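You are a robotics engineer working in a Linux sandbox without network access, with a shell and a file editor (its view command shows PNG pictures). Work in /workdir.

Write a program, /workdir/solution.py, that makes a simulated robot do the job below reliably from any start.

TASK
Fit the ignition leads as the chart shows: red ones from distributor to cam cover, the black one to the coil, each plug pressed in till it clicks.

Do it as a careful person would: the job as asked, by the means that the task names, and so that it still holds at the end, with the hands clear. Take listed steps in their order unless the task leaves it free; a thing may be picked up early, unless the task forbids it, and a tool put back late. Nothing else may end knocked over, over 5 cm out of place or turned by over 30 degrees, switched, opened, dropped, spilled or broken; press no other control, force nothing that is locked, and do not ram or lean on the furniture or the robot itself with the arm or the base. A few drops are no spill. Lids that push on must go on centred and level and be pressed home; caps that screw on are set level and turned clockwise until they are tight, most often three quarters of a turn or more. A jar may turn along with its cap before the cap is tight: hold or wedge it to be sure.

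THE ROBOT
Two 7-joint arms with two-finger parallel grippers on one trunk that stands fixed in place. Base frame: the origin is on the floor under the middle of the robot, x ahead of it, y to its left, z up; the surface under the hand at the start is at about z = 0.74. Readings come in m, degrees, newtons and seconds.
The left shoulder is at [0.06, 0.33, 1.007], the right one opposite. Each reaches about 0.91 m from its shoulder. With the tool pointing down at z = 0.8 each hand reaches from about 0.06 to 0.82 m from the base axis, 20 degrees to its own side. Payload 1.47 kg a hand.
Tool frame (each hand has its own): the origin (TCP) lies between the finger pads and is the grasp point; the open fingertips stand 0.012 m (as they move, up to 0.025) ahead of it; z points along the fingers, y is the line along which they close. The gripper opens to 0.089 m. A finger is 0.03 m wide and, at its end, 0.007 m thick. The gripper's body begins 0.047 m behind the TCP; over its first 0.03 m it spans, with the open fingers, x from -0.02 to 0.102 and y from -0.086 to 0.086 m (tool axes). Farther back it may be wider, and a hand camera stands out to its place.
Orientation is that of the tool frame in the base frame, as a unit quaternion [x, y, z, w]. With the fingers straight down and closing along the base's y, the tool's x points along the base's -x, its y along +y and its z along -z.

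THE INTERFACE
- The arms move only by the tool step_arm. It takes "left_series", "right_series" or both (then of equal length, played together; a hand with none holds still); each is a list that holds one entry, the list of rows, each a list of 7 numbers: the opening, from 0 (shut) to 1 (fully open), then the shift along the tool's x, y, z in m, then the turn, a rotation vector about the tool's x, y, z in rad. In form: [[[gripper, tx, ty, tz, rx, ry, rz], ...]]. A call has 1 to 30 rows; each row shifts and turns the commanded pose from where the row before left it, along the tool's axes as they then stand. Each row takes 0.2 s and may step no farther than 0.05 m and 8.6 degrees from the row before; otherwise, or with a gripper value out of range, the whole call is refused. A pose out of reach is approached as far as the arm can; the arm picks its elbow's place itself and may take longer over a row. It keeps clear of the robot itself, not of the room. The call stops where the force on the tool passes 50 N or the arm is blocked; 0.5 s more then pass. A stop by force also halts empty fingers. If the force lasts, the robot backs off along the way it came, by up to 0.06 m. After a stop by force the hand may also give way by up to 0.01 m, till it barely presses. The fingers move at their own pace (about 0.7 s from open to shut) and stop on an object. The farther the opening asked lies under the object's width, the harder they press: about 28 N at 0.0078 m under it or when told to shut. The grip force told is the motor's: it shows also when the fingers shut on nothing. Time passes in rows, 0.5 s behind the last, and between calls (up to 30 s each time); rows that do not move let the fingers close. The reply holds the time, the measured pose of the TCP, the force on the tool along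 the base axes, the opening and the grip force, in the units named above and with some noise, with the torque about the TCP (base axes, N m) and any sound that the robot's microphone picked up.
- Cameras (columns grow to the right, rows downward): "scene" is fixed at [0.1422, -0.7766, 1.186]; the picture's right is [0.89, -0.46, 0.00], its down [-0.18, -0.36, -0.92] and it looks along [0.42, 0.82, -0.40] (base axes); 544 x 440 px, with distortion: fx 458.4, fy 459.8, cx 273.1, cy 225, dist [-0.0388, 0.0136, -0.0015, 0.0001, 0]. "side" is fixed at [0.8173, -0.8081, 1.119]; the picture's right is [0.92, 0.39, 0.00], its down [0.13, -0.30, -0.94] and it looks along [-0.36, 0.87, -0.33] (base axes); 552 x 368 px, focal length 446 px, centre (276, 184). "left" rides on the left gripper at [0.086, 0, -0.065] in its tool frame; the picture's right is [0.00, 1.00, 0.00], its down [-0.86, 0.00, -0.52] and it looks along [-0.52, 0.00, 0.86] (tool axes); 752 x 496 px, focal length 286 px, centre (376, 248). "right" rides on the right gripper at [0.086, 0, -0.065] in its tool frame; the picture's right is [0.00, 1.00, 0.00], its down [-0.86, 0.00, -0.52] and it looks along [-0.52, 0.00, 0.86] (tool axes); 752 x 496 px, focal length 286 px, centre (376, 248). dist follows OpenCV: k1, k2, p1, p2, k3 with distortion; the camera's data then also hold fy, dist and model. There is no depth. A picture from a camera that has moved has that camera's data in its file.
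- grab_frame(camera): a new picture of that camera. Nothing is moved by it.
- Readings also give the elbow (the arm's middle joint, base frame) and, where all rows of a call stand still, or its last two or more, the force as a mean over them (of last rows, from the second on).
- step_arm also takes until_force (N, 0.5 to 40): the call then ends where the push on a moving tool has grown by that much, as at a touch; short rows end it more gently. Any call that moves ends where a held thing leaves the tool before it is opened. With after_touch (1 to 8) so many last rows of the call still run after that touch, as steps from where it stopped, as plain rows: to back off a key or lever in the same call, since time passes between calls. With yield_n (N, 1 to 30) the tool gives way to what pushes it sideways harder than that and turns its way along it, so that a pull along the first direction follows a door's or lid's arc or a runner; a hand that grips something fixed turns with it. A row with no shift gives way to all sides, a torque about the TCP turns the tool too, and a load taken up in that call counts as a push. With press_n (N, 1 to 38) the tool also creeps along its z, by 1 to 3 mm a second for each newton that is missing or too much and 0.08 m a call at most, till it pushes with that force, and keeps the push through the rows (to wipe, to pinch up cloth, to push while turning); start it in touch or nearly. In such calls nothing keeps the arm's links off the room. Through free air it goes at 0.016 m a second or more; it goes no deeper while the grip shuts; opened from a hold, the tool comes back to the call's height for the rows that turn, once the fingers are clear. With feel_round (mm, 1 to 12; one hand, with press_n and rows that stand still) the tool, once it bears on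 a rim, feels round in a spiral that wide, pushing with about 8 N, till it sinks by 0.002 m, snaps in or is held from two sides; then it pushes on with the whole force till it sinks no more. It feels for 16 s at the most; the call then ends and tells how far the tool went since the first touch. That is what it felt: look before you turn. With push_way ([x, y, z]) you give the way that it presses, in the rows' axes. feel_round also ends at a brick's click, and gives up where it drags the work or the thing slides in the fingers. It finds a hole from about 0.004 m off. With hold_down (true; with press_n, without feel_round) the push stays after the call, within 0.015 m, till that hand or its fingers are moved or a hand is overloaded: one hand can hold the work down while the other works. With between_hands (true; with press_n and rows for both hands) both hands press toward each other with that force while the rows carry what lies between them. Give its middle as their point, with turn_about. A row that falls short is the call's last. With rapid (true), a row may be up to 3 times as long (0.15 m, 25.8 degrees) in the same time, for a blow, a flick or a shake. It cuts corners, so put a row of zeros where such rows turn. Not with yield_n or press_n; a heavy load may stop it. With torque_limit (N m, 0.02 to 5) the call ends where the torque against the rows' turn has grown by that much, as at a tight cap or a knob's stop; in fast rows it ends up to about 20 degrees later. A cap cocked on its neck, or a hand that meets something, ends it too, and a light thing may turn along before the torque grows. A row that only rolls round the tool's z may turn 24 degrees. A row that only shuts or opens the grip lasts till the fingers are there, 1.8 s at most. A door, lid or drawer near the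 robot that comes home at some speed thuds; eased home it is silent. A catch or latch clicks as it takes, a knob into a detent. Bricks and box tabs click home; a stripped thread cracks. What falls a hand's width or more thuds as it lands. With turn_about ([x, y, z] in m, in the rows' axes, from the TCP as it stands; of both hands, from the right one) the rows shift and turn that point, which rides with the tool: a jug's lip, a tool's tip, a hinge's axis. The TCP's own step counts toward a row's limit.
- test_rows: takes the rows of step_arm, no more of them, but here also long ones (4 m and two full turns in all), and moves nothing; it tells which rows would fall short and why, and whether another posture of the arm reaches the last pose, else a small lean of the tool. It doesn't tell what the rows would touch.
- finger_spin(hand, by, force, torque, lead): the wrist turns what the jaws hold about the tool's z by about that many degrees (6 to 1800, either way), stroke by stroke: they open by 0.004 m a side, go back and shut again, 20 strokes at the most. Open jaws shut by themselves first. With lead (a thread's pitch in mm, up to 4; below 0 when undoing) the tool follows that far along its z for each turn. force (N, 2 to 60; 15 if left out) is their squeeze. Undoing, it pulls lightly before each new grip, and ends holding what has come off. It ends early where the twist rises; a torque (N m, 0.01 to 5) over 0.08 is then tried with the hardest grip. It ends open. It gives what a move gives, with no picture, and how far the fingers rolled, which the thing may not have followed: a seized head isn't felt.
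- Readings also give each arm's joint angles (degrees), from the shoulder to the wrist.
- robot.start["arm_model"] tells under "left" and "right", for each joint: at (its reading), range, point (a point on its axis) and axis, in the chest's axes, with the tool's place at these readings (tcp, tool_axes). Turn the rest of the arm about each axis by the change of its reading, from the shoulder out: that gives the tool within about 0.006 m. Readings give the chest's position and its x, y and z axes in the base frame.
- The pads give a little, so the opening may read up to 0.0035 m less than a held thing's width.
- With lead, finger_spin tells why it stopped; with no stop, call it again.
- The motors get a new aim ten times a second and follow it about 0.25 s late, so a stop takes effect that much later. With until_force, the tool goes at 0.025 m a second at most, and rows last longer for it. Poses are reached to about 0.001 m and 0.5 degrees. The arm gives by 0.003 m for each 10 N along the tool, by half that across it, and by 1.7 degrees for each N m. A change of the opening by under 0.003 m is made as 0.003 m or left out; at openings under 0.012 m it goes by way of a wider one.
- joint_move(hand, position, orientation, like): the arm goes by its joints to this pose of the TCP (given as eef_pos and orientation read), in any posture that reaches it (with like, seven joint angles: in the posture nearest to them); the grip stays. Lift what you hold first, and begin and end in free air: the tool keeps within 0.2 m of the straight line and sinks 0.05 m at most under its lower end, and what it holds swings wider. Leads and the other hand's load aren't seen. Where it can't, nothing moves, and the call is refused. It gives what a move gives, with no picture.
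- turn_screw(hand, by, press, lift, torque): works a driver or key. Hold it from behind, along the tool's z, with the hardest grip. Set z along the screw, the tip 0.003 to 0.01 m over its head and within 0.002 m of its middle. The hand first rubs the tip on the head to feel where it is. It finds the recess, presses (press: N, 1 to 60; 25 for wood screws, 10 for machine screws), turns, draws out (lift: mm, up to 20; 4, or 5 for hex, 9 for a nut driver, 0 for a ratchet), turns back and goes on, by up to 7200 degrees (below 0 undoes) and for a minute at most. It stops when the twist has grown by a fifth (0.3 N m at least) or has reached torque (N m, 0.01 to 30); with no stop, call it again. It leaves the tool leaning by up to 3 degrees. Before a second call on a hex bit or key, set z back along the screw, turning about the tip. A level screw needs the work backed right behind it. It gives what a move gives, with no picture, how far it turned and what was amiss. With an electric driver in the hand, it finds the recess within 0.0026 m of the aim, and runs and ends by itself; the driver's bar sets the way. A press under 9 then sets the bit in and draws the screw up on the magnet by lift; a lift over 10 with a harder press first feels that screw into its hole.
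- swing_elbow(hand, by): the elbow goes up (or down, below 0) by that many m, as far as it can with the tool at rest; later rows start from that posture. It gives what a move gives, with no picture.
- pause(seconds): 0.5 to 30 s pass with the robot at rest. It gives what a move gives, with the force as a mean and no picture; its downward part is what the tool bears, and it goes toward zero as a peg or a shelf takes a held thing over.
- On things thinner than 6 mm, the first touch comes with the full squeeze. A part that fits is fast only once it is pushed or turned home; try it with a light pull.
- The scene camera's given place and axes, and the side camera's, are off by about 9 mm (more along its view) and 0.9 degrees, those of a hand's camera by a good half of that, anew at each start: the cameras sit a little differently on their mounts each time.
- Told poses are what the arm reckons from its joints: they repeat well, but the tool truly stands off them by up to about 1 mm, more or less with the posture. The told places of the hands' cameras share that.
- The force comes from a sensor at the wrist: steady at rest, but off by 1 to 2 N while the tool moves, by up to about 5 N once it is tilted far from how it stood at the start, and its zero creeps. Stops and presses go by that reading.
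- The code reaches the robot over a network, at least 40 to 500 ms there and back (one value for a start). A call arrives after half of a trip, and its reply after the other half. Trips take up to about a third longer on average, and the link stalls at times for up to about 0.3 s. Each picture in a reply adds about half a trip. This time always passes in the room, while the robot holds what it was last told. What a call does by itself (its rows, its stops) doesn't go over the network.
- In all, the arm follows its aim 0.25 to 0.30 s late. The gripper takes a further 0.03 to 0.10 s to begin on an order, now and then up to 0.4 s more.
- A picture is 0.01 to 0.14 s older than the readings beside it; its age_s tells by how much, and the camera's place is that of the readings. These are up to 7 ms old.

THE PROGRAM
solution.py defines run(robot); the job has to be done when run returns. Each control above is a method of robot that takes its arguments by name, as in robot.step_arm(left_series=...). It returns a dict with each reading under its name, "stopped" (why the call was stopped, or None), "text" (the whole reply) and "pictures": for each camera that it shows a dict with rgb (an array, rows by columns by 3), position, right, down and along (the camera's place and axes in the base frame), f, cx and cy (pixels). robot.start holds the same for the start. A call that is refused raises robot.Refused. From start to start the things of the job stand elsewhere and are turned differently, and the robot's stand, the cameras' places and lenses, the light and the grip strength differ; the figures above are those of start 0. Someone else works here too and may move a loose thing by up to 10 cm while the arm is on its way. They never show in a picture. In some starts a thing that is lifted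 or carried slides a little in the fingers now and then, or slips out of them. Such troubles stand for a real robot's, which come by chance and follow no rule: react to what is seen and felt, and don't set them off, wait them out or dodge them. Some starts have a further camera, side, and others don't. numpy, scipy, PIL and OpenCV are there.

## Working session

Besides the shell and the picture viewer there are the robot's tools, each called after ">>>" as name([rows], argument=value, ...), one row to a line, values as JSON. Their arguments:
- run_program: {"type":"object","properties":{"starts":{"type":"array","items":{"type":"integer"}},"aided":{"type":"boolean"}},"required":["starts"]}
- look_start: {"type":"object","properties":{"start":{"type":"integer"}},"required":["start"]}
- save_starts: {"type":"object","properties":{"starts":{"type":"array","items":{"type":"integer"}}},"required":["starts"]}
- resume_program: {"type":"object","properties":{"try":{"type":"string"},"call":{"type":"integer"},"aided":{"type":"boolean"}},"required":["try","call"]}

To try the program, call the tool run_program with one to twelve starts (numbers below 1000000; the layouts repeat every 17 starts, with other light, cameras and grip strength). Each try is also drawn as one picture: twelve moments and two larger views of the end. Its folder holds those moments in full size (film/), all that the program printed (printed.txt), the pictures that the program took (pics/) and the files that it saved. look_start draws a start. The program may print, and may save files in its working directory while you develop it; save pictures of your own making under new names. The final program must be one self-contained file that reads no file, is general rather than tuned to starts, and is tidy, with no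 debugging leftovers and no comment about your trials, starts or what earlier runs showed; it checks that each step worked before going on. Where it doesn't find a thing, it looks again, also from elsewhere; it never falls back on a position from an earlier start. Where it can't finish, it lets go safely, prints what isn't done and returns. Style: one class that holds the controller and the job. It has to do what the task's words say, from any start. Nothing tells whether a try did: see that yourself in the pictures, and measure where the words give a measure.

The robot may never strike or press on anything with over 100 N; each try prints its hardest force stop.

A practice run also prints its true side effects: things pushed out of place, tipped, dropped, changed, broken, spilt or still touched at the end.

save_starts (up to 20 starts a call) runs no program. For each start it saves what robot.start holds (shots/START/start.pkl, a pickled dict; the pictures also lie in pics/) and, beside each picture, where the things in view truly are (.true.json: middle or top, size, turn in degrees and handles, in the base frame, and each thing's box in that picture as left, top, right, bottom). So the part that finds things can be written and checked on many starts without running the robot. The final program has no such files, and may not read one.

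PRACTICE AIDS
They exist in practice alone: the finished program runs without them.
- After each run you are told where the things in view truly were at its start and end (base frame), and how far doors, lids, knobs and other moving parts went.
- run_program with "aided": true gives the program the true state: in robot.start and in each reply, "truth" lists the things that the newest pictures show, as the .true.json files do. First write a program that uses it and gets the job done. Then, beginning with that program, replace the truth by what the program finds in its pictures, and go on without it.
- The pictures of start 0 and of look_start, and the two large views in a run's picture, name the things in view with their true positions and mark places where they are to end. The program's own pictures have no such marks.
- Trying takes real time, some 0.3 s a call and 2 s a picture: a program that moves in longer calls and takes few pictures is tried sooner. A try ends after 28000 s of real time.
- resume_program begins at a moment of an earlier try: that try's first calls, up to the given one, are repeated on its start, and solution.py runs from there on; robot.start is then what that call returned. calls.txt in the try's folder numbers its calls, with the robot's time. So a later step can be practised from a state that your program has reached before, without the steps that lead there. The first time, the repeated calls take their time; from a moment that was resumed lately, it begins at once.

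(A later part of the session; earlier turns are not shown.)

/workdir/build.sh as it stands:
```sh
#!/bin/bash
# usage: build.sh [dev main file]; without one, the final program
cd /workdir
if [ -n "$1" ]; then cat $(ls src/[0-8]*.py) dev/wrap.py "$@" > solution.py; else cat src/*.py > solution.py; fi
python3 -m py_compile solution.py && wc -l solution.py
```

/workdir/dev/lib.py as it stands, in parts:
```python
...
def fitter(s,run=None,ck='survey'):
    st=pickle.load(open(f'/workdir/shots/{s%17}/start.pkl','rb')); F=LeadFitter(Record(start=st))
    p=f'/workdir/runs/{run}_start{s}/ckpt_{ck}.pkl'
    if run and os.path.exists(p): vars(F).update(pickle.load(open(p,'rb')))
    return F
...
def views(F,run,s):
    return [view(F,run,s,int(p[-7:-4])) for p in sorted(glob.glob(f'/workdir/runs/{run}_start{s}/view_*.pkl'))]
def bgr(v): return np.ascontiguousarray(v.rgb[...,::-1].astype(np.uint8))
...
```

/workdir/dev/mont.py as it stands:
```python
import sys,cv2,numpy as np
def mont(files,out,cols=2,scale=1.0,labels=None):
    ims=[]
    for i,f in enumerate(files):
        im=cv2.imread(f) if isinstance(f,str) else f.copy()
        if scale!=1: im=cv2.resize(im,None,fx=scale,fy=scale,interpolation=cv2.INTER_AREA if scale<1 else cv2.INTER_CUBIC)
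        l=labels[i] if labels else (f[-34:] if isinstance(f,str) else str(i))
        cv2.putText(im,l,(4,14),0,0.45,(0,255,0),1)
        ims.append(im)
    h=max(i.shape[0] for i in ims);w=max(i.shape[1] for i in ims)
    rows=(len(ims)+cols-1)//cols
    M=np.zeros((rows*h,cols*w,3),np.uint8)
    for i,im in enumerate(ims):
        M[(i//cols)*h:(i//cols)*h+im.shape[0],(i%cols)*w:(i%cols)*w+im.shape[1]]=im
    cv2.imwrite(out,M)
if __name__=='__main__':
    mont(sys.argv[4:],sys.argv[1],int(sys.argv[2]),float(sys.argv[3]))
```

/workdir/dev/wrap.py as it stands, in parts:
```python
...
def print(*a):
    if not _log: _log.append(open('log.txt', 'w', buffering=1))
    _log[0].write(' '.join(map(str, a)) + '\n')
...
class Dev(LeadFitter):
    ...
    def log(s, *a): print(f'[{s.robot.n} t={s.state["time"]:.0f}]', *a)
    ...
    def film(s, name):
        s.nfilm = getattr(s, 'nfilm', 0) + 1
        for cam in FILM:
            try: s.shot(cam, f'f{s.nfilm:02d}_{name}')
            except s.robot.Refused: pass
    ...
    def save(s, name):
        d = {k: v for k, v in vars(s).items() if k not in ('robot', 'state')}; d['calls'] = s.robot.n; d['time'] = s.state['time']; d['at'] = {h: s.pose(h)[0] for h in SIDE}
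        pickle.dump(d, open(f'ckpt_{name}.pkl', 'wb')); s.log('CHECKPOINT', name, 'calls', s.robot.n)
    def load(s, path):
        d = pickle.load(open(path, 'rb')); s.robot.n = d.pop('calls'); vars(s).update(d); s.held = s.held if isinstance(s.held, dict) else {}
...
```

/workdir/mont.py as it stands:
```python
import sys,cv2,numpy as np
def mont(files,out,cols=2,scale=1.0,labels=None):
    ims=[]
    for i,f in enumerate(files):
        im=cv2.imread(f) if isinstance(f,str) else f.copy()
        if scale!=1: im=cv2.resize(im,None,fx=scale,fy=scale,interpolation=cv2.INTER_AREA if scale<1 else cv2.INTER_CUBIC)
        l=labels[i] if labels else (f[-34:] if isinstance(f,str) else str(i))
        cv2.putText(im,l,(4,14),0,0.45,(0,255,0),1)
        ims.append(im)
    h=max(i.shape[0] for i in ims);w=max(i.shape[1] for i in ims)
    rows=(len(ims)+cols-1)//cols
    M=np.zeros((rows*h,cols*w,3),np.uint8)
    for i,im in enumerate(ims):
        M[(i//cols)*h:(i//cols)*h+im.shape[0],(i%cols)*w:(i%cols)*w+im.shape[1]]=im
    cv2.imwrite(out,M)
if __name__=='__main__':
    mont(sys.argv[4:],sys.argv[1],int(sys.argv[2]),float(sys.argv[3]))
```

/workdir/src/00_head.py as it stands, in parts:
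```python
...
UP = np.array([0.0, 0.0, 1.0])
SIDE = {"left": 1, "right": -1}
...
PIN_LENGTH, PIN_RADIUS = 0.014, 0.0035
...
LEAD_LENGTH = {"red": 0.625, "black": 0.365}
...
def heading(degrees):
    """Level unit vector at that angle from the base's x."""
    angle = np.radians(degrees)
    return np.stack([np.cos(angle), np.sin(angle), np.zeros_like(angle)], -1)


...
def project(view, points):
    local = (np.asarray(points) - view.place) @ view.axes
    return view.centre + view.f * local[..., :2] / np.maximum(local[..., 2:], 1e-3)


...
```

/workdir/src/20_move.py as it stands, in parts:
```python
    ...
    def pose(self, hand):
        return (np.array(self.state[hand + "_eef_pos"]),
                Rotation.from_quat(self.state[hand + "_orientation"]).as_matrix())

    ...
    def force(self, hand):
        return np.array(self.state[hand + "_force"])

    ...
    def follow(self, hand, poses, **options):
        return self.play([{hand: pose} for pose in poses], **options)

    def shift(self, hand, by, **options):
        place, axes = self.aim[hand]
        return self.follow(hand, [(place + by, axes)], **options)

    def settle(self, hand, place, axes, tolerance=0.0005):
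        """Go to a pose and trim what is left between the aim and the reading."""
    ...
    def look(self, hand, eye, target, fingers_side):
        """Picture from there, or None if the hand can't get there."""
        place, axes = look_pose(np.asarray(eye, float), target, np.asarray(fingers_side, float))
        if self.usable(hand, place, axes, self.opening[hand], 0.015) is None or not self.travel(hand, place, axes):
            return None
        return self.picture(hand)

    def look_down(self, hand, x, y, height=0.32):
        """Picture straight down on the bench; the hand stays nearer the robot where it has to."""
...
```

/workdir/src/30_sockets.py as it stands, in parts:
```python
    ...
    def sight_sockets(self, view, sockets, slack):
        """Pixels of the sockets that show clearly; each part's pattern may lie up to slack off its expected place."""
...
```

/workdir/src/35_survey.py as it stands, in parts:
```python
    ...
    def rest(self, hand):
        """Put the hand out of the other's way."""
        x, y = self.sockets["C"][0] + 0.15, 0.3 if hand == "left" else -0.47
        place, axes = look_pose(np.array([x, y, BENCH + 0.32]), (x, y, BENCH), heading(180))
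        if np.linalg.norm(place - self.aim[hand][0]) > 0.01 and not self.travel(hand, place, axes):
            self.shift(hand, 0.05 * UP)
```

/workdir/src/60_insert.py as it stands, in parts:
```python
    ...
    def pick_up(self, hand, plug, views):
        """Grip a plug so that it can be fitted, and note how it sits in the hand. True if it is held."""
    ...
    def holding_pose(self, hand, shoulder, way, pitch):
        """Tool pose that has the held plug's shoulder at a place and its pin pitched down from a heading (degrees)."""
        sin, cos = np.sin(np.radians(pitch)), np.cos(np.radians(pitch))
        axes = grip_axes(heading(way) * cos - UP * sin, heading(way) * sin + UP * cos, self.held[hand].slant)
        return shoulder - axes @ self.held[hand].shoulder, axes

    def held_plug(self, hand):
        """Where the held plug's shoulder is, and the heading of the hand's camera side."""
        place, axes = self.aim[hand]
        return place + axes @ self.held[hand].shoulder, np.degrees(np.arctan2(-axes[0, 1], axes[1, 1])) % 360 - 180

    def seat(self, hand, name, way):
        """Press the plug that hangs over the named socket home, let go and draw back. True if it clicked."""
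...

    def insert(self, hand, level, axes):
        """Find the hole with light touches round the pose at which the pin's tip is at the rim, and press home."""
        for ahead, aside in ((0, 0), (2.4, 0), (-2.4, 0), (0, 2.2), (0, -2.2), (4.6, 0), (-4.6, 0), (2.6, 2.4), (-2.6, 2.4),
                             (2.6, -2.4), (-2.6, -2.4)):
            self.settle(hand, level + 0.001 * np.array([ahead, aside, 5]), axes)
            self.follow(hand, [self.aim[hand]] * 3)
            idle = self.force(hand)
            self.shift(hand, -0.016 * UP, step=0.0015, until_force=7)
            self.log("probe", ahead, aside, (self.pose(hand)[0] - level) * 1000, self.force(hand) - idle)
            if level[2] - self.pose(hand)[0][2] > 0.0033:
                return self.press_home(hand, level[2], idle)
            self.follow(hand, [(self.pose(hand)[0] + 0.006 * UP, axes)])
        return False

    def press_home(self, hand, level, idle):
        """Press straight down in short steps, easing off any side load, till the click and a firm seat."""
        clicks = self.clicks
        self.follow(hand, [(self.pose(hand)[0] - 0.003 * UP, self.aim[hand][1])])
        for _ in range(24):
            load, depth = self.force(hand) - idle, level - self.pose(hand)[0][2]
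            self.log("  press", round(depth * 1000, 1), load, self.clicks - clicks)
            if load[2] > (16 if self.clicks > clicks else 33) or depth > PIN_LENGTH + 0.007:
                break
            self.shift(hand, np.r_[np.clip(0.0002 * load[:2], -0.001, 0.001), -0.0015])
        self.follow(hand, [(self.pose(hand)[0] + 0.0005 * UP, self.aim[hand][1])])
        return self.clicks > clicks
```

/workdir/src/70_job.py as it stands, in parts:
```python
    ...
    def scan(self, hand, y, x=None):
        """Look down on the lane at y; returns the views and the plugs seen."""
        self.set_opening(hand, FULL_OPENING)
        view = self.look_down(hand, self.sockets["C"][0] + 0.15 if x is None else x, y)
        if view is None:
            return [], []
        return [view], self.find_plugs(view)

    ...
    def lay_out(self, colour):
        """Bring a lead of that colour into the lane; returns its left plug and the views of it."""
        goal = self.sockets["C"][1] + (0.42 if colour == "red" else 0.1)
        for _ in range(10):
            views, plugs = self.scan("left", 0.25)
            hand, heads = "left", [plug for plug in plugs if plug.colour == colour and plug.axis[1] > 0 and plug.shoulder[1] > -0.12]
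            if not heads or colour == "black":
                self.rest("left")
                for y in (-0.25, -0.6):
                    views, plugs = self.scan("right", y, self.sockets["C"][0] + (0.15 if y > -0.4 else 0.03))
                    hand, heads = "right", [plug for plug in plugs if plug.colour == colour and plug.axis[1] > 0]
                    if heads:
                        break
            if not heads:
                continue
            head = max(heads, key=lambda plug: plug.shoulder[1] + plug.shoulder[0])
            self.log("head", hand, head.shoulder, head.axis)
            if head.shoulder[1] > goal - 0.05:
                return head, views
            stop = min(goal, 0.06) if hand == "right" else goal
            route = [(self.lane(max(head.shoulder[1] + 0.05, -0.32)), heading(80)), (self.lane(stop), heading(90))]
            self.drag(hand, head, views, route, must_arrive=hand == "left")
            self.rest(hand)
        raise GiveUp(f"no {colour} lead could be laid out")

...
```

>>> resume_program(try="011_start10", call=109, aided=true)

```text
start 10: the program ran to its end; ended at 460 s after 252 calls; force stops 0; side effects: none; picture: runs/012_start10/film.png
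truly, at the start (base frame, m): red ignition lead middle [0.398, 0.098, 0.744]; red plug middle [0.404, 0.401, 0.748], turned -5.0 degrees; red plug middle [0.392, -0.205, 0.748], turned -4.0 degrees; red ignition lead middle [0.469, 0.065, 0.744]; red plug middle [0.468, 0.368, 0.748], turned -6.0 degrees; red plug middle [0.469, -0.238, 0.748], turned -3.0 degrees; red ignition lead middle [0.547, 0.038, 0.744]; red plug middle [0.565, 0.34, 0.748], turned -178.0 degrees; red plug middle [0.527, -0.264, 0.748], turned -11.0 degrees; red ignition lead middle [0.611, 0.061, 0.744]; red plug middle [0.606, 0.363, 0.748], turned -1.0 degrees; red plug middle [0.608, -0.242, 0.748], turned -179.0 degrees; black ignition lead middle [0.579, -0.043, 0.744]; black plug middle [0.571, 0.13, 0.748], turned -172.0 degrees; black plug middle [0.571, -0.216, 0.748], turned -23.0 degrees
truly, at the end (base frame, m): red ignition lead middle [0.293, -0.703, 0.744]; red plug middle [0.338, -0.403, 0.748], turned -8.0 degrees; red ignition lead middle [0.328, -0.769, 0.744]; red plug middle [0.377, -0.47, 0.748], turned -10.0 degrees; red ignition lead middle [0.307, 0.14, 0.988]; red plug middle [0.327, 0.31, 0.851], turned -179.0 degrees; red plug middle [0.298, -0.027, 0.851], turned -3.0 degrees; red ignition lead middle [0.307, 0.203, 0.981]; red plug middle [0.328, 0.39, 0.851], turned -179.0 degrees; red plug middle [0.298, 0.017, 0.851], turned -5.0 degrees; black ignition lead middle [0.402, -0.888, 0.744]; black plug middle [0.411, -0.715, 0.748], turned -166.0 degrees; ignition chart middle [0.773, 0.076, 0.904], turned -100.0 degrees
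```

```bash
cd /workdir && ls runs/012_start10/f*_side.png | wc -l; python3 mont.py v/a.png 3 1.0 $(ls runs/012_start10/f*_side.png | head -9); python3 mont.py v/b.png 3 1.0 $(ls runs/012_start10/f*_side.png | tail -9); grep -E "probe|stop |take|snap|Error" runs/012_start10/log.txt | cut -c1-200
```

```text
18
[126 t=192] take right red [ 0.4874 -0.4553  0.748 ] (array([ 0.484 , -0.4552,  0.748 ]), array([ 0.1185,  0.9929, -0.0005]), np.float64(0.012), array([ 0.4814, -0.4754,  0.7699]), 0.0) opening 0.0163
[144 t=216] take left red [0.504  0.0589 0.748 ] (array([0.502 , 0.0599, 0.748 ]), array([-0.0019,  1.    , -0.0005]), np.float64(0.011), array([0.5018, 0.0398, 0.7698]), 0.0) opening 0.0163
[161 t=240] take left red [0.4987 0.419  0.748 ] (array([0.4991, 0.4157, 0.748 ]), array([ 0.0106,  0.9999, -0.0007]), np.float64(0.013), array([0.4992, 0.3857, 0.7668]), 0) opening 0.0163
[177 t=258] take right red [ 0.4753 -0.1909  0.748 ] (array([ 0.4761, -0.1911,  0.748 ]), array([-0.0459, -0.9989, -0.0004]), np.float64(0.009), array([ 0.4776, -0.161 ,  0.7675]), 0) opening 0.0163
[181 t=261] stop 0 True [-0.2  0.7 -0.2] [-0.9 -0.2 -0.5]
[183 t=263] stop 1 True [-0.1  0.1 -0.2] [-0.1  0.  -0.4]
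[185 t=265] stop 2 True [ 0.1  0.1 -0.2] [ 0.4 -0.1 -0.4]
[187 t=267] stop 3 True [ 0.4 -0.1  0.1] [ 0.1  0.1 -0.4]
[189 t=268] stop 4 True [-0.5 -0.8  0.3] [ 0.2  0.1 -0.2]
[195 t=274] probe 0 0 [ 0.338   0.4745 -8.6839] [-0.7 -1.3  6. ]
   [200 t=278.1] step_arm None ['heard: snap']
[214 t=293] probe 0 0 [ 0.1264  0.1457 -1.8436] [-0.8 -0.1  0.7]
[219 t=299] probe 2.4 0 [ 1.5264  0.0457 -5.7436] [ 0.6  0.1 -3.8]
   [228 t=306.3] step_arm None ['heard: snap']
[247 t=331] take right red [ 0.4374 -0.4613  0.748 ] (array([ 0.4353, -0.4597,  0.748 ]), array([ 0.2105,  0.9776, -0.0005]), np.float64(0.012), array([ 0.4311, -0.4797,  0.7699]), 0.0) opening 0.0163
[262 t=354] take left red [0.502  0.0609 0.748 ] (array([0.5007, 0.0602, 0.748 ]), array([ 0.0126,  0.9999, -0.0005]), np.float64(0.01), array([0.5005, 0.0395, 0.7695]), 0.0) opening 0.0163
[280 t=378] take left red [0.5007 0.419  0.748 ] (array([0.5002, 0.4154, 0.748 ]), array([ 0.0281,  0.9996, -0.0007]), np.float64(0.015), array([0.4998, 0.386 , 0.7672]), 0) opening 0.0163
[293 t=394] take right red [ 0.4573 -0.1909  0.748 ] (array([ 0.4579, -0.1902,  0.748 ]), array([-0.0859, -0.9963, -0.0004]), np.float64(0.01), array([ 0.4605, -0.1602,  0.7671]), 0) opening 0.0163
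[297 t=397] stop 0 True [0.5 0.2 0.1] [-0.5 -0.1 -0.3]
[299 t=399] stop 1 True [0.1 0.  0. ] [ 0.  -0.2 -0.5]
[301 t=401] stop 2 True [0.6 0.1 0. ] [-0.5  0.   0. ]
[303 t=403] stop 3 True [0.6 0.  0.3] [-0.3 -0.2 -0.6]
[305 t=404] stop 4 True [0.9 0.  0.4] [ 0.   0.  -0.1]
[311 t=410] probe 0 0 [ 0.4041  0.2101 -8.9327] [-0.2 -0.5  5.4]
   [317 t=414.7] step_arm None ['heard: snap']
[333 t=431] probe 0 0 [ 0.439  -0.1104 -1.3087] [-0.6  0.6  1.3]
[340 t=438] probe 2.4 0 [ 3.139  -0.6104  0.2913] [-0.3  0.4  1.7]
[346 t=445] probe -2.4 0 [-1.961   0.2896 -5.0087] [ 1.2  0.5 -3.5]
   [354 t=451.2] step_arm None ['heard: snap']
```

View /workdir/v/a.png

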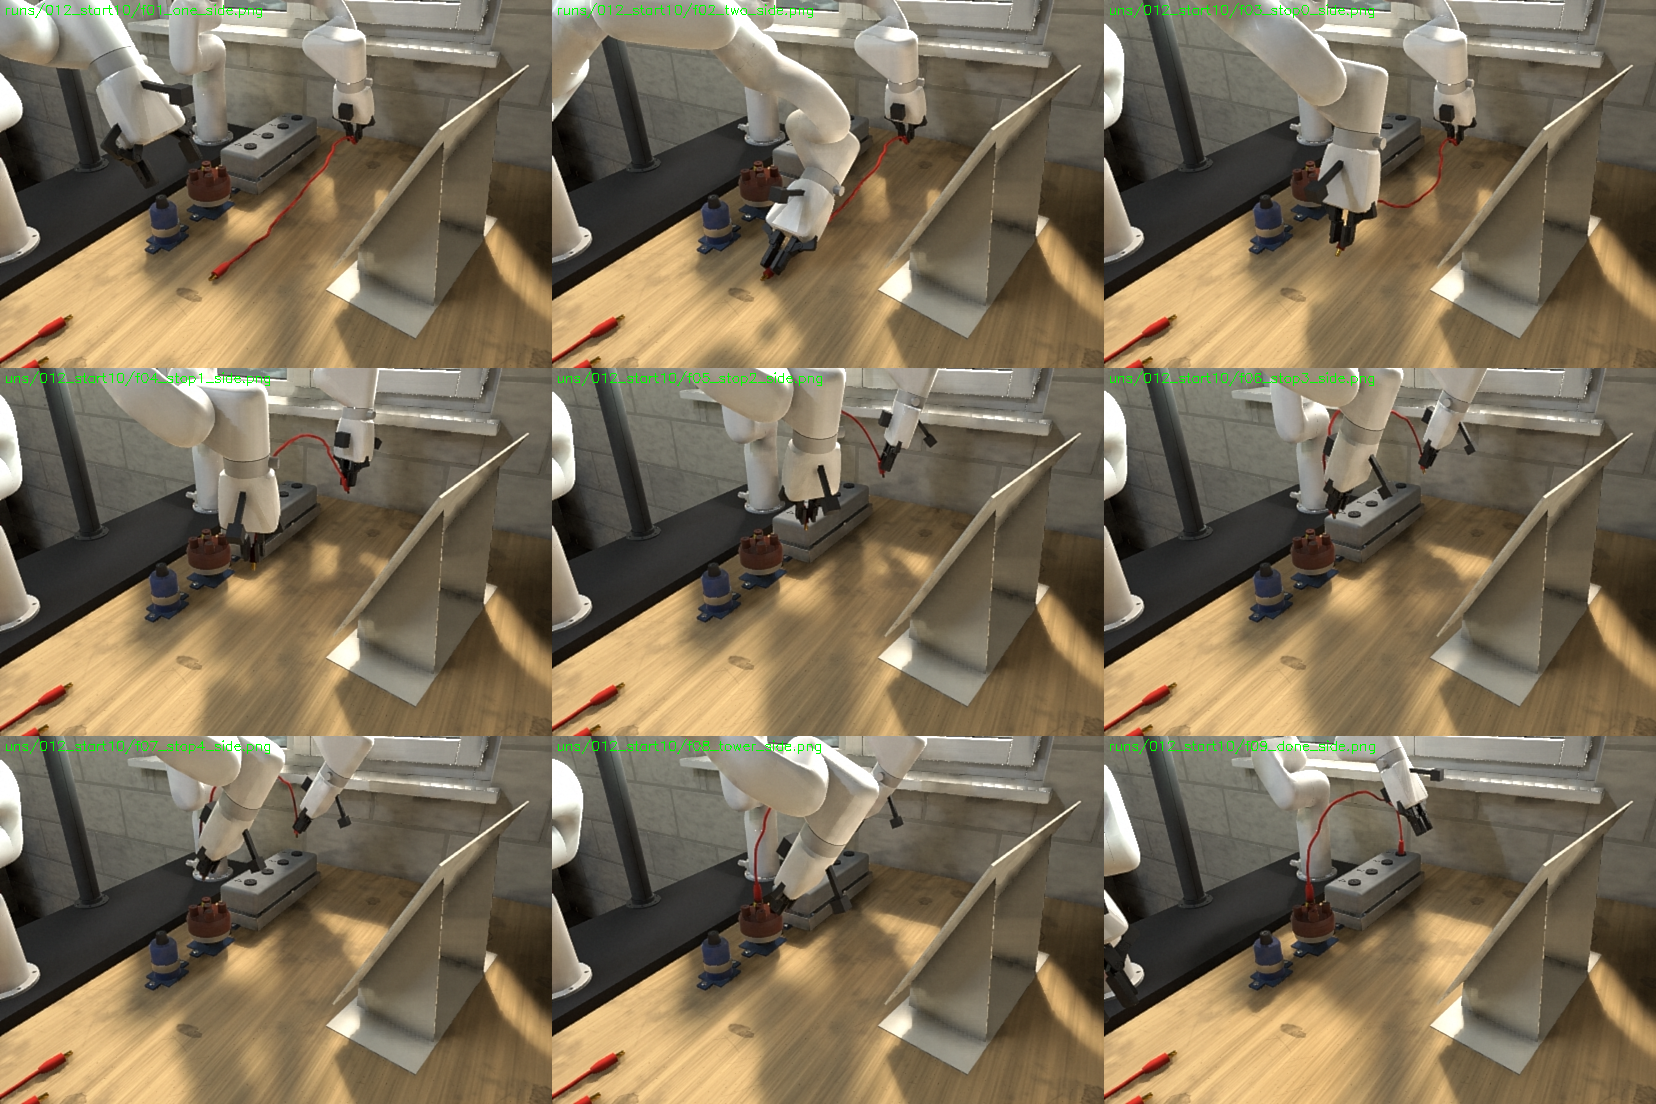

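View /workdir/v/b.png

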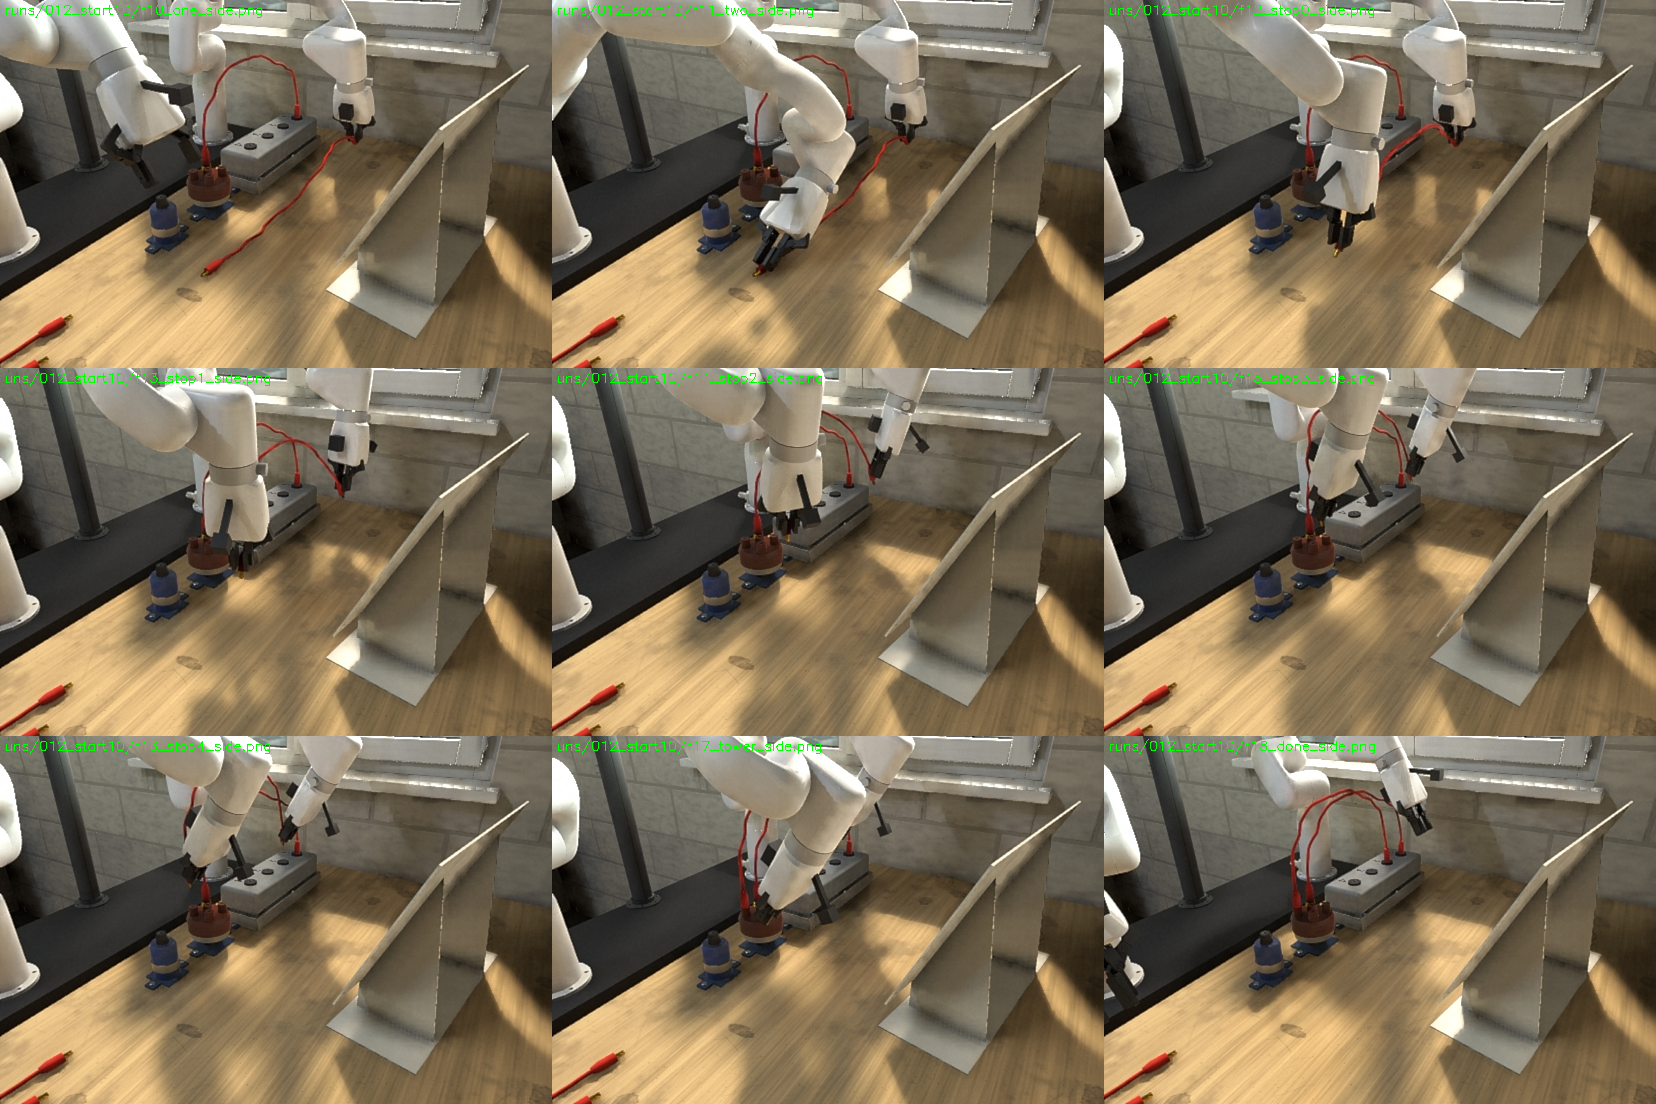

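```bash
cd /workdir && sed -n '/^\[214/,/^\[232/p;/^\[333/,/^\[358/p' runs/012_start10/log.txt | cut -c1-170 | grep -v "stopped in row"; cat > dev/t12.py <<'E'
exec(open('/workdir/dev/lib.py').read())
run,s=sys.argv[1],int(sys.argv[2])
ck=sorted(glob.glob(f'/workdir/runs/{run}_start{s}/ckpt_*.pkl'))[0]
F=fitter(s); vars(F).update(pickle.load(open(ck,'rb')))
ims=[]
for v in views(F,run,s):
    if v.tag in('gripped','over') and v.held is not None:
        place,axes=v.pose; h=v.held
        ax=np.array([np.cos(np.radians(h.slant)),0,np.sin(np.radians(h.slant))])
        exp=place+axes@(h.shoulder-0.011*ax)
        cs=[np.array(t['centre']) for t in v.truth if 'plug' in t['name']]
        c=min(cs,key=lambda c:np.linalg.norm(c-exp))
        print(v.number,v.hand,v.tag,'true-exp mm',((c-exp)*1000).round(1))
        if v.tag=='over':
            im=bgr(v); im=cv2.resize(im,None,fx=3,fy=3,interpolation=cv2.INTER_CUBIC)
            pts=[place+axes@(h.shoulder+k*ax) for k in (0,0.014)]+list(F.sockets_by[v.hand].values())
            for p in project(v,pts): cv2.circle(im,tuple(((p+0.5)*3-0.5).round().astype(int)),2,(0,255,0),-1)
            ims.append(im[300:1050,828:1428])
            seen=F.sight_sockets(v,F.sockets_by[v.hand],0.004)
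            for n,p in seen.items():
                ray=v.axes@np.r_[(p-v.centre)/v.f,1]; q=v.place+ray*(F.sockets_by[v.hand][n][2]-v.place[2])/ray[2]
                print('     ',n,((q-F.sockets_by[v.hand][n])*1000).round(2))
mont(ims,'/workdir/v/a.png',4,0.75)
print({h:{n:F.sockets_by[h][n] for n in ('T1','T2','S1','S2')} for h in SIDE})
E
python3 dev/t12.py 012 10
```

```text
[214 t=293] probe 0 0 [ 0.1264  0.1457 -1.8436] [-0.8 -0.1  0.7]
[219 t=299] probe 2.4 0 [ 1.5264  0.0457 -5.7436] [ 0.6  0.1 -3.8]
[220 t=300]   press 5.8 [-1.1 -0.1  4.7] 0
[221 t=301]   press 6.8 [-1.7 -0.2  5.4] 0
[222 t=302]   press 7.0 [-2.2 -0.3  8.6] 0
[223 t=302]   press 7.7 [-1.3  0.4 11.7] 0
[224 t=303]   press 7.9 [-1.5  0.4 12.9] 0
[225 t=304]   press 8.7 [-2.5  0.4 17.3] 0
[226 t=305]   press 8.8 [-1.9 -0.6 18.2] 0
[227 t=306]   press 9.6 [-2.5 -0.9 22.3] 0
   [228 t=306.3] step_arm None ['heard: snap']
[228 t=306]   press 12.8 [-1.5  0.7 16.2] 1
[233 t=313] CHECKPOINT S1 calls 233
[236 t=316] pic 36 left 
[240 t=320] pic 37 right 
[240 t=320] head right [ 0.4374 -0.4613  0.748 ] [0.2079 0.9781 0.    ]
[243 t=326] pic 38 right 
[247 t=331] take right red [ 0.4374 -0.4613  0.748 ] (array([ 0.4353, -0.4597,  0.748 ]), array([ 0.2105,  0.9776, -0.0005]), np.float64(0.012), array([ 0.4311, -0.4797, 
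[249 t=338] let go right [0.5001 0.0401 0.7733] opening 0.0163
[255 t=344] pic 39 left 
[255 t=344] head left [0.502  0.0609 0.748 ] [0.1045 0.9945 0.    ]
[258 t=348] pic 40 left 
[262 t=354] take left red [0.502  0.0609 0.748 ] (array([0.5007, 0.0602, 0.748 ]), array([ 0.0126,  0.9999, -0.0005]), np.float64(0.01), array([0.5005, 0.0395, 0.7695]), 
[264 t=359] let go left [0.4997 0.3948 0.7717] opening 0.0163
[270 t=366] pic 41 left 
[270 t=366] head left [0.5007 0.419  0.748 ] [0. 1. 0.]
[273 t=371] pic 42 left 
[280 t=378] take left red [0.5007 0.419  0.748 ] (array([0.5002, 0.4154, 0.748 ]), array([ 0.0281,  0.9996, -0.0007]), np.float64(0.015), array([0.4998, 0.386 , 0.7672]),
[281 t=378] pic 43 left gripped
[285 t=384] pic 44 right 
[285 t=384] tails [(array([ 0.4573, -0.1909,  0.748 ]), array([-0.1045, -0.9945,  0.    ]))]
[289 t=388] pic 45 right 
[293 t=394] take right red [ 0.4573 -0.1909  0.748 ] (array([ 0.4579, -0.1902,  0.748 ]), array([-0.0859, -0.9963, -0.0004]), np.float64(0.01), array([ 0.4605, -0.1602,  
[294 t=394] pic 46 right gripped
[295 t=394] CHECKPOINT both2 calls 295
[297 t=397] stop 0 True [0.5 0.2 0.1] [-0.5 -0.1 -0.3]
[299 t=399] stop 1 True [0.1 0.  0. ] [ 0.  -0.2 -0.5]
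[301 t=401] stop 2 True [0.6 0.1 0. ] [-0.5  0.   0. ]
[303 t=403] stop 3 True [0.6 0.  0.3] [-0.3 -0.2 -0.6]
[305 t=404] stop 4 True [0.9 0.  0.4] [ 0.   0.  -0.1]
[307 t=404] pic 47 right over
[311 t=410] probe 0 0 [ 0.4041  0.2101 -8.9327] [-0.2 -0.5  5.4]
[312 t=411]   press 9.0 [-0.7  1.6  5.1] 0
[313 t=412]   press 9.7 [-1.3 -1.4  9.2] 0
[314 t=412]   press 9.9 [-0.7 -0.3 10. ] 0
[315 t=413]   press 10.8 [-1.1 -0.9 12.5] 0
[316 t=414]   press 11.3 [-1.9 -1.2 14.9] 0
   [317 t=414.7] step_arm None ['heard: snap']
[317 t=415]   press 14.3 [-0.7  1.  10.3] 1
[318 t=416]   press 15.2 [-2.5 -2.  14.3] 1
[319 t=416]   press 15.2 [-0.9 -1.2 15.1] 1
[320 t=417]   press 15.3 [-2.1 -2.6 20.1] 1
[327 t=424] pic 48 left over
[333 t=431] probe 0 0 [ 0.439  -0.1104 -1.3087] [-0.6  0.6  1.3]
[333 t=431] probe 0 0 [ 0.439  -0.1104 -1.3087] [-0.6  0.6  1.3]
[340 t=438] probe 2.4 0 [ 3.139  -0.6104  0.2913] [-0.3  0.4  1.7]
[340 t=438] probe 2.4 0 [ 3.139  -0.6104  0.2913] [-0.3  0.4  1.7]
[346 t=445] probe -2.4 0 [-1.961   0.2896 -5.0087] [ 1.2  0.5 -3.5]
[346 t=445] probe -2.4 0 [-1.961   0.2896 -5.0087] [ 1.2  0.5 -3.5]
[347 t=446]   press 5.8 [0.2 2.3 3.3] 0
[347 t=446]   press 5.8 [0.2 2.3 3.3] 0
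[348 t=447]   press 6.5 [1.1 1.7 4.8] 0
[348 t=447]   press 6.5 [1.1 1.7 4.8] 0
[349 t=447]   press 7.4 [-1.1  1.   6.5] 0
[349 t=447]   press 7.4 [-1.1  1.   6.5] 0
[350 t=448]   press 7.9 [-1.   0.   9.3] 0
[350 t=448]   press 7.9 [-1.   0.   9.3] 0
[351 t=449]   press 8.5 [-1.5  0.  11.8] 0
[351 t=449]   press 8.5 [-1.5  0.  11.8] 0
[352 t=450]   press 9.2 [-1.7  1.8 14.7] 0
[352 t=450]   press 9.2 [-1.7  1.8 14.7] 0
[353 t=450]   press 11.7 [ 0.  -0.9 11.5] 0
[353 t=450]   press 11.7 [ 0.  -0.9 11.5] 0
   [354 t=451.2] step_arm None ['heard: snap']
   [354 t=451.2] step_arm None ['heard: snap']
[354 t=451]   press 13.0 [ 0.3  0.7 12. ] 1
[354 t=451]   press 13.0 [ 0.3  0.7 12. ] 1
[355 t=452]   press 13.3 [-0.3  0.9 15.1] 1
[355 t=452]   press 13.3 [-0.3  0.9 15.1] 1
[356 t=453]   press 13.4 [-0.8  1.2 17.9] 1
[356 t=453]   press 13.4 [-0.8  1.2 17.9] 1
[361 t=460] CHECKPOINT S2 calls 361
[361 t=460] CHECKPOINT S2 calls 361
30 left gripped true-exp mm [ 0.7 -0.6  0.1]
33 right gripped true-exp mm [ 0.3  1.2 -0.1]
34 right over true-exp mm [0.8 0.5 0.4]
      coil [-0.15  0.58  0.  ]
      C [-0.3  -0.14  0.  ]
      T1 [-0.3 -0.2  0. ]
      T2 [-0.21 -0.11  0.  ]
      T3 [-0.32 -0.15  0.  ]
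      T4 [-0.3  -0.13  0.  ]
35 left over true-exp mm [ 0.1 -0.1 -0.3]
      S1 [0.04 0.09 0.  ]
      S2 [0.25 0.11 0.  ]
43 left gripped true-exp mm [ 0.7 -0.4  0. ]
46 right gripped true-exp mm [ 0.   1.3 -0. ]
47 right over true-exp mm [-0.3 -0.   1.7]
      coil [-0.    0.21  0.  ]
      C [-0.21 -0.01  0.  ]
      T2 [-0.26 -0.06  0.  ]
      T3 [-0.28  0.04  0.  ]
      T4 [-0.25 -0.03  0.  ]
48 left over true-exp mm [ 0.4 -0.1 -1. ]
      S2 [0.28 0.15 0.  ]
      S3 [0.42 0.31 0.  ]
{'left': {'T1': array([0.299 , 0.0162, 0.84  ]), 'T2': array([ 0.3011, -0.0325,  0.84  ]), 'S1': array([0.3279, 0.3899, 0.84  ]), 'S2': array([0.3281, 0.3097, 0.84  ])}, 'right': {'T1': array([0.2977, 0.0169, 0.8401]), 'T2': array([ 0.2978, -0.0269,  0.8401]), 'S1': array([0.3279, 0.3899, 0.8401]), 'S2': array([0.3281, 0.3097, 0.8401])}}
```

View /workdir/v/a.png

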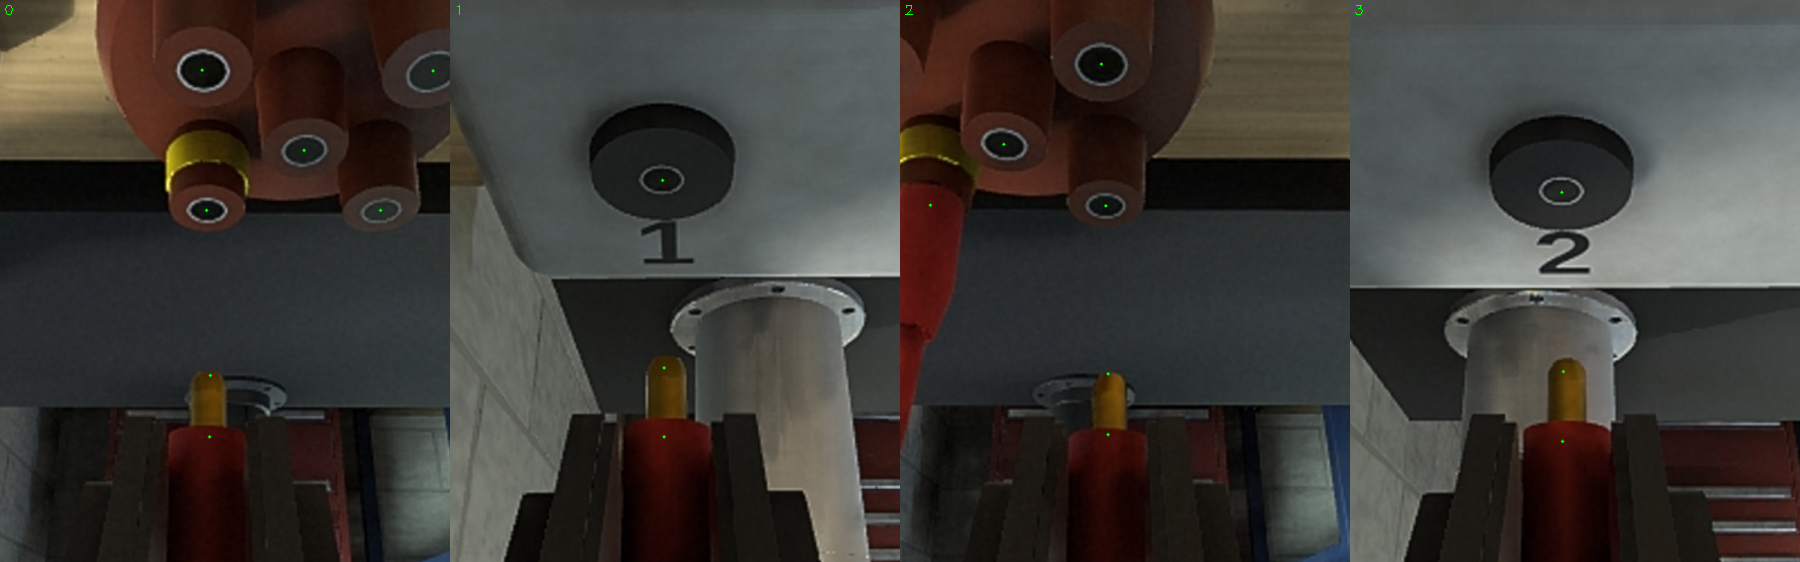

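```bash
cd /workdir && python3 - <<'E'
p='src/60_insert.py'; s=open(p).read()
s=s[:s.index('    def insert(self')]
s+='''    def insert(self, hand, level, axes):
        """Try for the hole round the pose at which the pin's tip is at its rim. True once the plug has clicked home."""
        for ahead, aside in ((0, 0), (2.6, 0), (-2.6, 0), (0, 2.2), (0, -2.2), (5, 0), (-5, 0), (2.6, 2.4), (-2.6, 2.4),
                             (2.6, -2.4), (-2.6, -2.4)):
            self.settle(hand, level + 0.001 * np.array([ahead, aside, 4]), axes)
            self.follow(hand, [self.aim[hand]] * 3)
            self.log("probe", ahead, aside)
            if self.press_home(hand, level[2]):
                return True
            self.follow(hand, [(np.r_[self.pose(hand)[0][:2], level[2] + 0.006], axes)], step=0.006)
        return False

    def press_home(self, hand, level):
        """Press down in short steps, yielding to side loads, till the click and a firm seat; ends early on the rim."""
        clicks, idle = self.clicks, self.force(hand)
        self.shift(hand, -0.006 * UP, step=0.003)
        for _ in range(28):
            load, depth = self.force(hand) - idle, level - self.pose(hand)[0][2]
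            self.log("  press", round(depth * 1000, 1), load, self.clicks - clicks)
            if load[2] > (11 if depth < 0.005 else 16 if self.clicks > clicks else 36) or depth > PIN_LENGTH + 0.007:
                break
            self.shift(hand, np.r_[np.clip(0.0002 * load[:2], -0.001, 0.001), -0.0015])
        self.follow(hand, [(self.pose(hand)[0] + 0.0005 * UP, self.aim[hand][1])])
        return self.clicks > clicks
'''
open(p,'w').write(s)
p='src/70_job.py'; s=open(p).read()
s=s.replace('(0.42 if colour == "red" else 0.1)','(0.42 if colour == "red" else 0.11)').replace('stop = min(goal, 0.06) if hand == "right" else goal','stop = min(goal, 0.06) if hand == "right" and colour == "red" else goal')
s+='''
    def fit_black(self):
        head, views = self.lay_out("black")
        views, plugs = self.scan("right", head.shoulder[1] - LEAD_LENGTH["black"])
        tails = [plug for plug in plugs if plug.colour == "black" and plug.axis[1] < 0]
        assert self.pick_up("right", tails[0], views)
        self.save("black")
        self.raise_black()

    def raise_black(self):
        at, way = self.held_plug("right")
        over = self.sockets_by["right"]["coil"] + (PIN_LENGTH + 0.045) * UP
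        stops = [(at + 0.025 * UP, way, 0), (at + (-0.02, 0.02, 0.07), -95, 35), (over + (0.09, -0.03, -0.01), -100, 70), (over, -105, 90)]
        for k, stop in enumerate(stops):
            self.follow("right", [self.holding_pose("right", *stop)], step=0.025, angle=6)
            self.film(f"black{k}")
        assert self.seat("right", "coil", -105)
        self.film("coil")
        self.rest("right")
        self.film("coil")
        self.save("coil")
'''
open(p,'w').write(s)
E
cat > dev/m_b.py <<'E'
def run(robot):
    F = Dev(robot)
    try:
        F.fit_black()
        coil = F.sockets['coil']; t = coil + (0.13, 0.1, -0.08)
        F.tag = 'tail'
        F.look_down('right', t[0], t[1] - 0.03)
        for a in (-90, -45, 0):
            F.look('right', t + heading(a) * 0.15 + UP * 0.17, t, -heading(a))
    except Exception:
        print(traceback.format_exc())
E
./build.sh dev/m_b.py; grep -n "CHECKPOINT" runs/012_start10/log.txt; tail -3 runs/012_start10/calls.txt; head -3 runs/012_start10/calls.txt
```

```text
1192 solution.py
27:[179 t=258] CHECKPOINT both1 calls 179
59:[233 t=313] CHECKPOINT S1 calls 233
85:[295 t=394] CHECKPOINT both2 calls 295
121:[361 t=460] CHECKPOINT S2 calls 361
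359 457.5 s step_arm
360 459.6 s joint_move
361 459.6 s grab_frame
1 3.8 s joint_move
2 3.9 s grab_frame
3 6.6 s joint_move
```

>>> resume_program(try="012_start10", call=361, aided=true)

```text
start 10: the program ran to its end; ended at 554 s after 88 calls; force stops 0; side effects: none; picture: runs/013_start10/film.png
truly, at the start (base frame, m): red ignition lead middle [0.398, 0.098, 0.744]; red plug middle [0.404, 0.401, 0.748], turned -5.0 degrees; red plug middle [0.392, -0.205, 0.748], turned -4.0 degrees; red ignition lead middle [0.469, 0.065, 0.744]; red plug middle [0.468, 0.368, 0.748], turned -6.0 degrees; red plug middle [0.469, -0.238, 0.748], turned -3.0 degrees; red ignition lead middle [0.547, 0.038, 0.744]; red plug middle [0.565, 0.34, 0.748], turned -178.0 degrees; red plug middle [0.527, -0.264, 0.748], turned -11.0 degrees; red ignition lead middle [0.611, 0.061, 0.744]; red plug middle [0.606, 0.363, 0.748], turned -1.0 degrees; red plug middle [0.608, -0.242, 0.748], turned -179.0 degrees; black ignition lead middle [0.579, -0.043, 0.744]; black plug middle [0.571, 0.13, 0.748], turned -172.0 degrees; black plug middle [0.571, -0.216, 0.748], turned -23.0 degrees
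truly, at the end (base frame, m): red ignition lead middle [0.293, -0.703, 0.744]; red plug middle [0.338, -0.403, 0.748], turned -8.0 degrees; red plug middle [0.377, -0.47, 0.748], turned -10.0 degrees; red ignition lead middle [0.307, 0.14, 0.988]; red plug middle [0.327, 0.31, 0.851], turned -179.0 degrees; red plug middle [0.298, -0.027, 0.851], turned -3.0 degrees; red ignition lead middle [0.307, 0.203, 0.981]; red plug middle [0.328, 0.39, 0.851], turned -179.0 degrees; red plug middle [0.298, 0.017, 0.851], turned -5.0 degrees; black ignition lead middle [0.34, -0.041, 0.879]; black plug middle [0.358, 0.062, 0.763], turned -91.0 degrees; black plug middle [0.32, -0.145, 0.851], turned -107.0 degrees; ignition chart middle [0.773, 0.076, 0.904], turned -100.0 degrees
```

```bash
cd /workdir && python3 mont.py v/a.png 3 0.9 $(ls runs/013_start10/f*_side.png | tail -6) ; python3 mont.py v/b.png 2 1.0 $(ls runs/013_start10/view_*.png | tail -4); grep -v "stopped in row" runs/013_start10/log.txt | cut -c1-170 | tail -32
```

```text
[384 t=491] let go right [0.5012 0.0831 0.7749] opening 0.0163
[390 t=497] pic 53 left 
[394 t=502] pic 54 right 
[394 t=502] head right [0.4987 0.109  0.748 ] [0. 1. 0.]
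[397 t=504] pic 55 right 
[400 t=509] pic 56 right 
[405 t=515] take right black [ 0.4833 -0.2649  0.748 ] (array([ 0.4834, -0.2645,  0.748 ]), array([-0.057 , -0.9984,  0.0007]), np.float64(0.026), array([ 0.4844, -0.2345
[406 t=515] pic 57 right gripped
[406 t=515] CHECKPOINT black calls 406
[415 t=521] pic 58 right over
[420 t=526] probe 0 0
[421 t=527]   press 2.3 [1.4 1.1 0.7] 0
[422 t=528]   press 3.5 [0.1 0.5 3. ] 0
[423 t=528]   press 4.3 [-0.2  0.5  4.3] 0
[424 t=529]   press 4.8 [-1.4  0.3  6.3] 0
[425 t=530]   press 7.5 [ 1.1 -1.4  3.4] 0
[426 t=531]   press 7.9 [-1.  -0.6  5.3] 0
[427 t=532]   press 8.4 [-2.  -0.5  7.8] 0
[428 t=532]   press 9.0 [-1.9 -1.4  9.5] 0
[429 t=533]   press 9.4 [-2.1  0.3 11.5] 0
[430 t=534]   press 10.0 [-3.7  0.1 14. ] 0
[431 t=535]   press 10.4 [-1.7  0.5 14.3] 0
   [432 t=535.6] step_arm None ['heard: snap']
[432 t=536]   press 13.5 [ 0.5  1.5 10. ] 1
[433 t=536]   press 14.3 [-2.4 -2.  13.3] 1
[434 t=537]   press 14.4 [-1.7  0.4 14. ] 1
[435 t=538]   press 14.5 [-2.4 -1.5 18.5] 1
[441 t=546] CHECKPOINT coil calls 441
[443 t=549] pic 59 right tail
[445 t=551] pic 60 right tail
[447 t=552] pic 61 right tail
[449 t=554] pic 62 right tail
```

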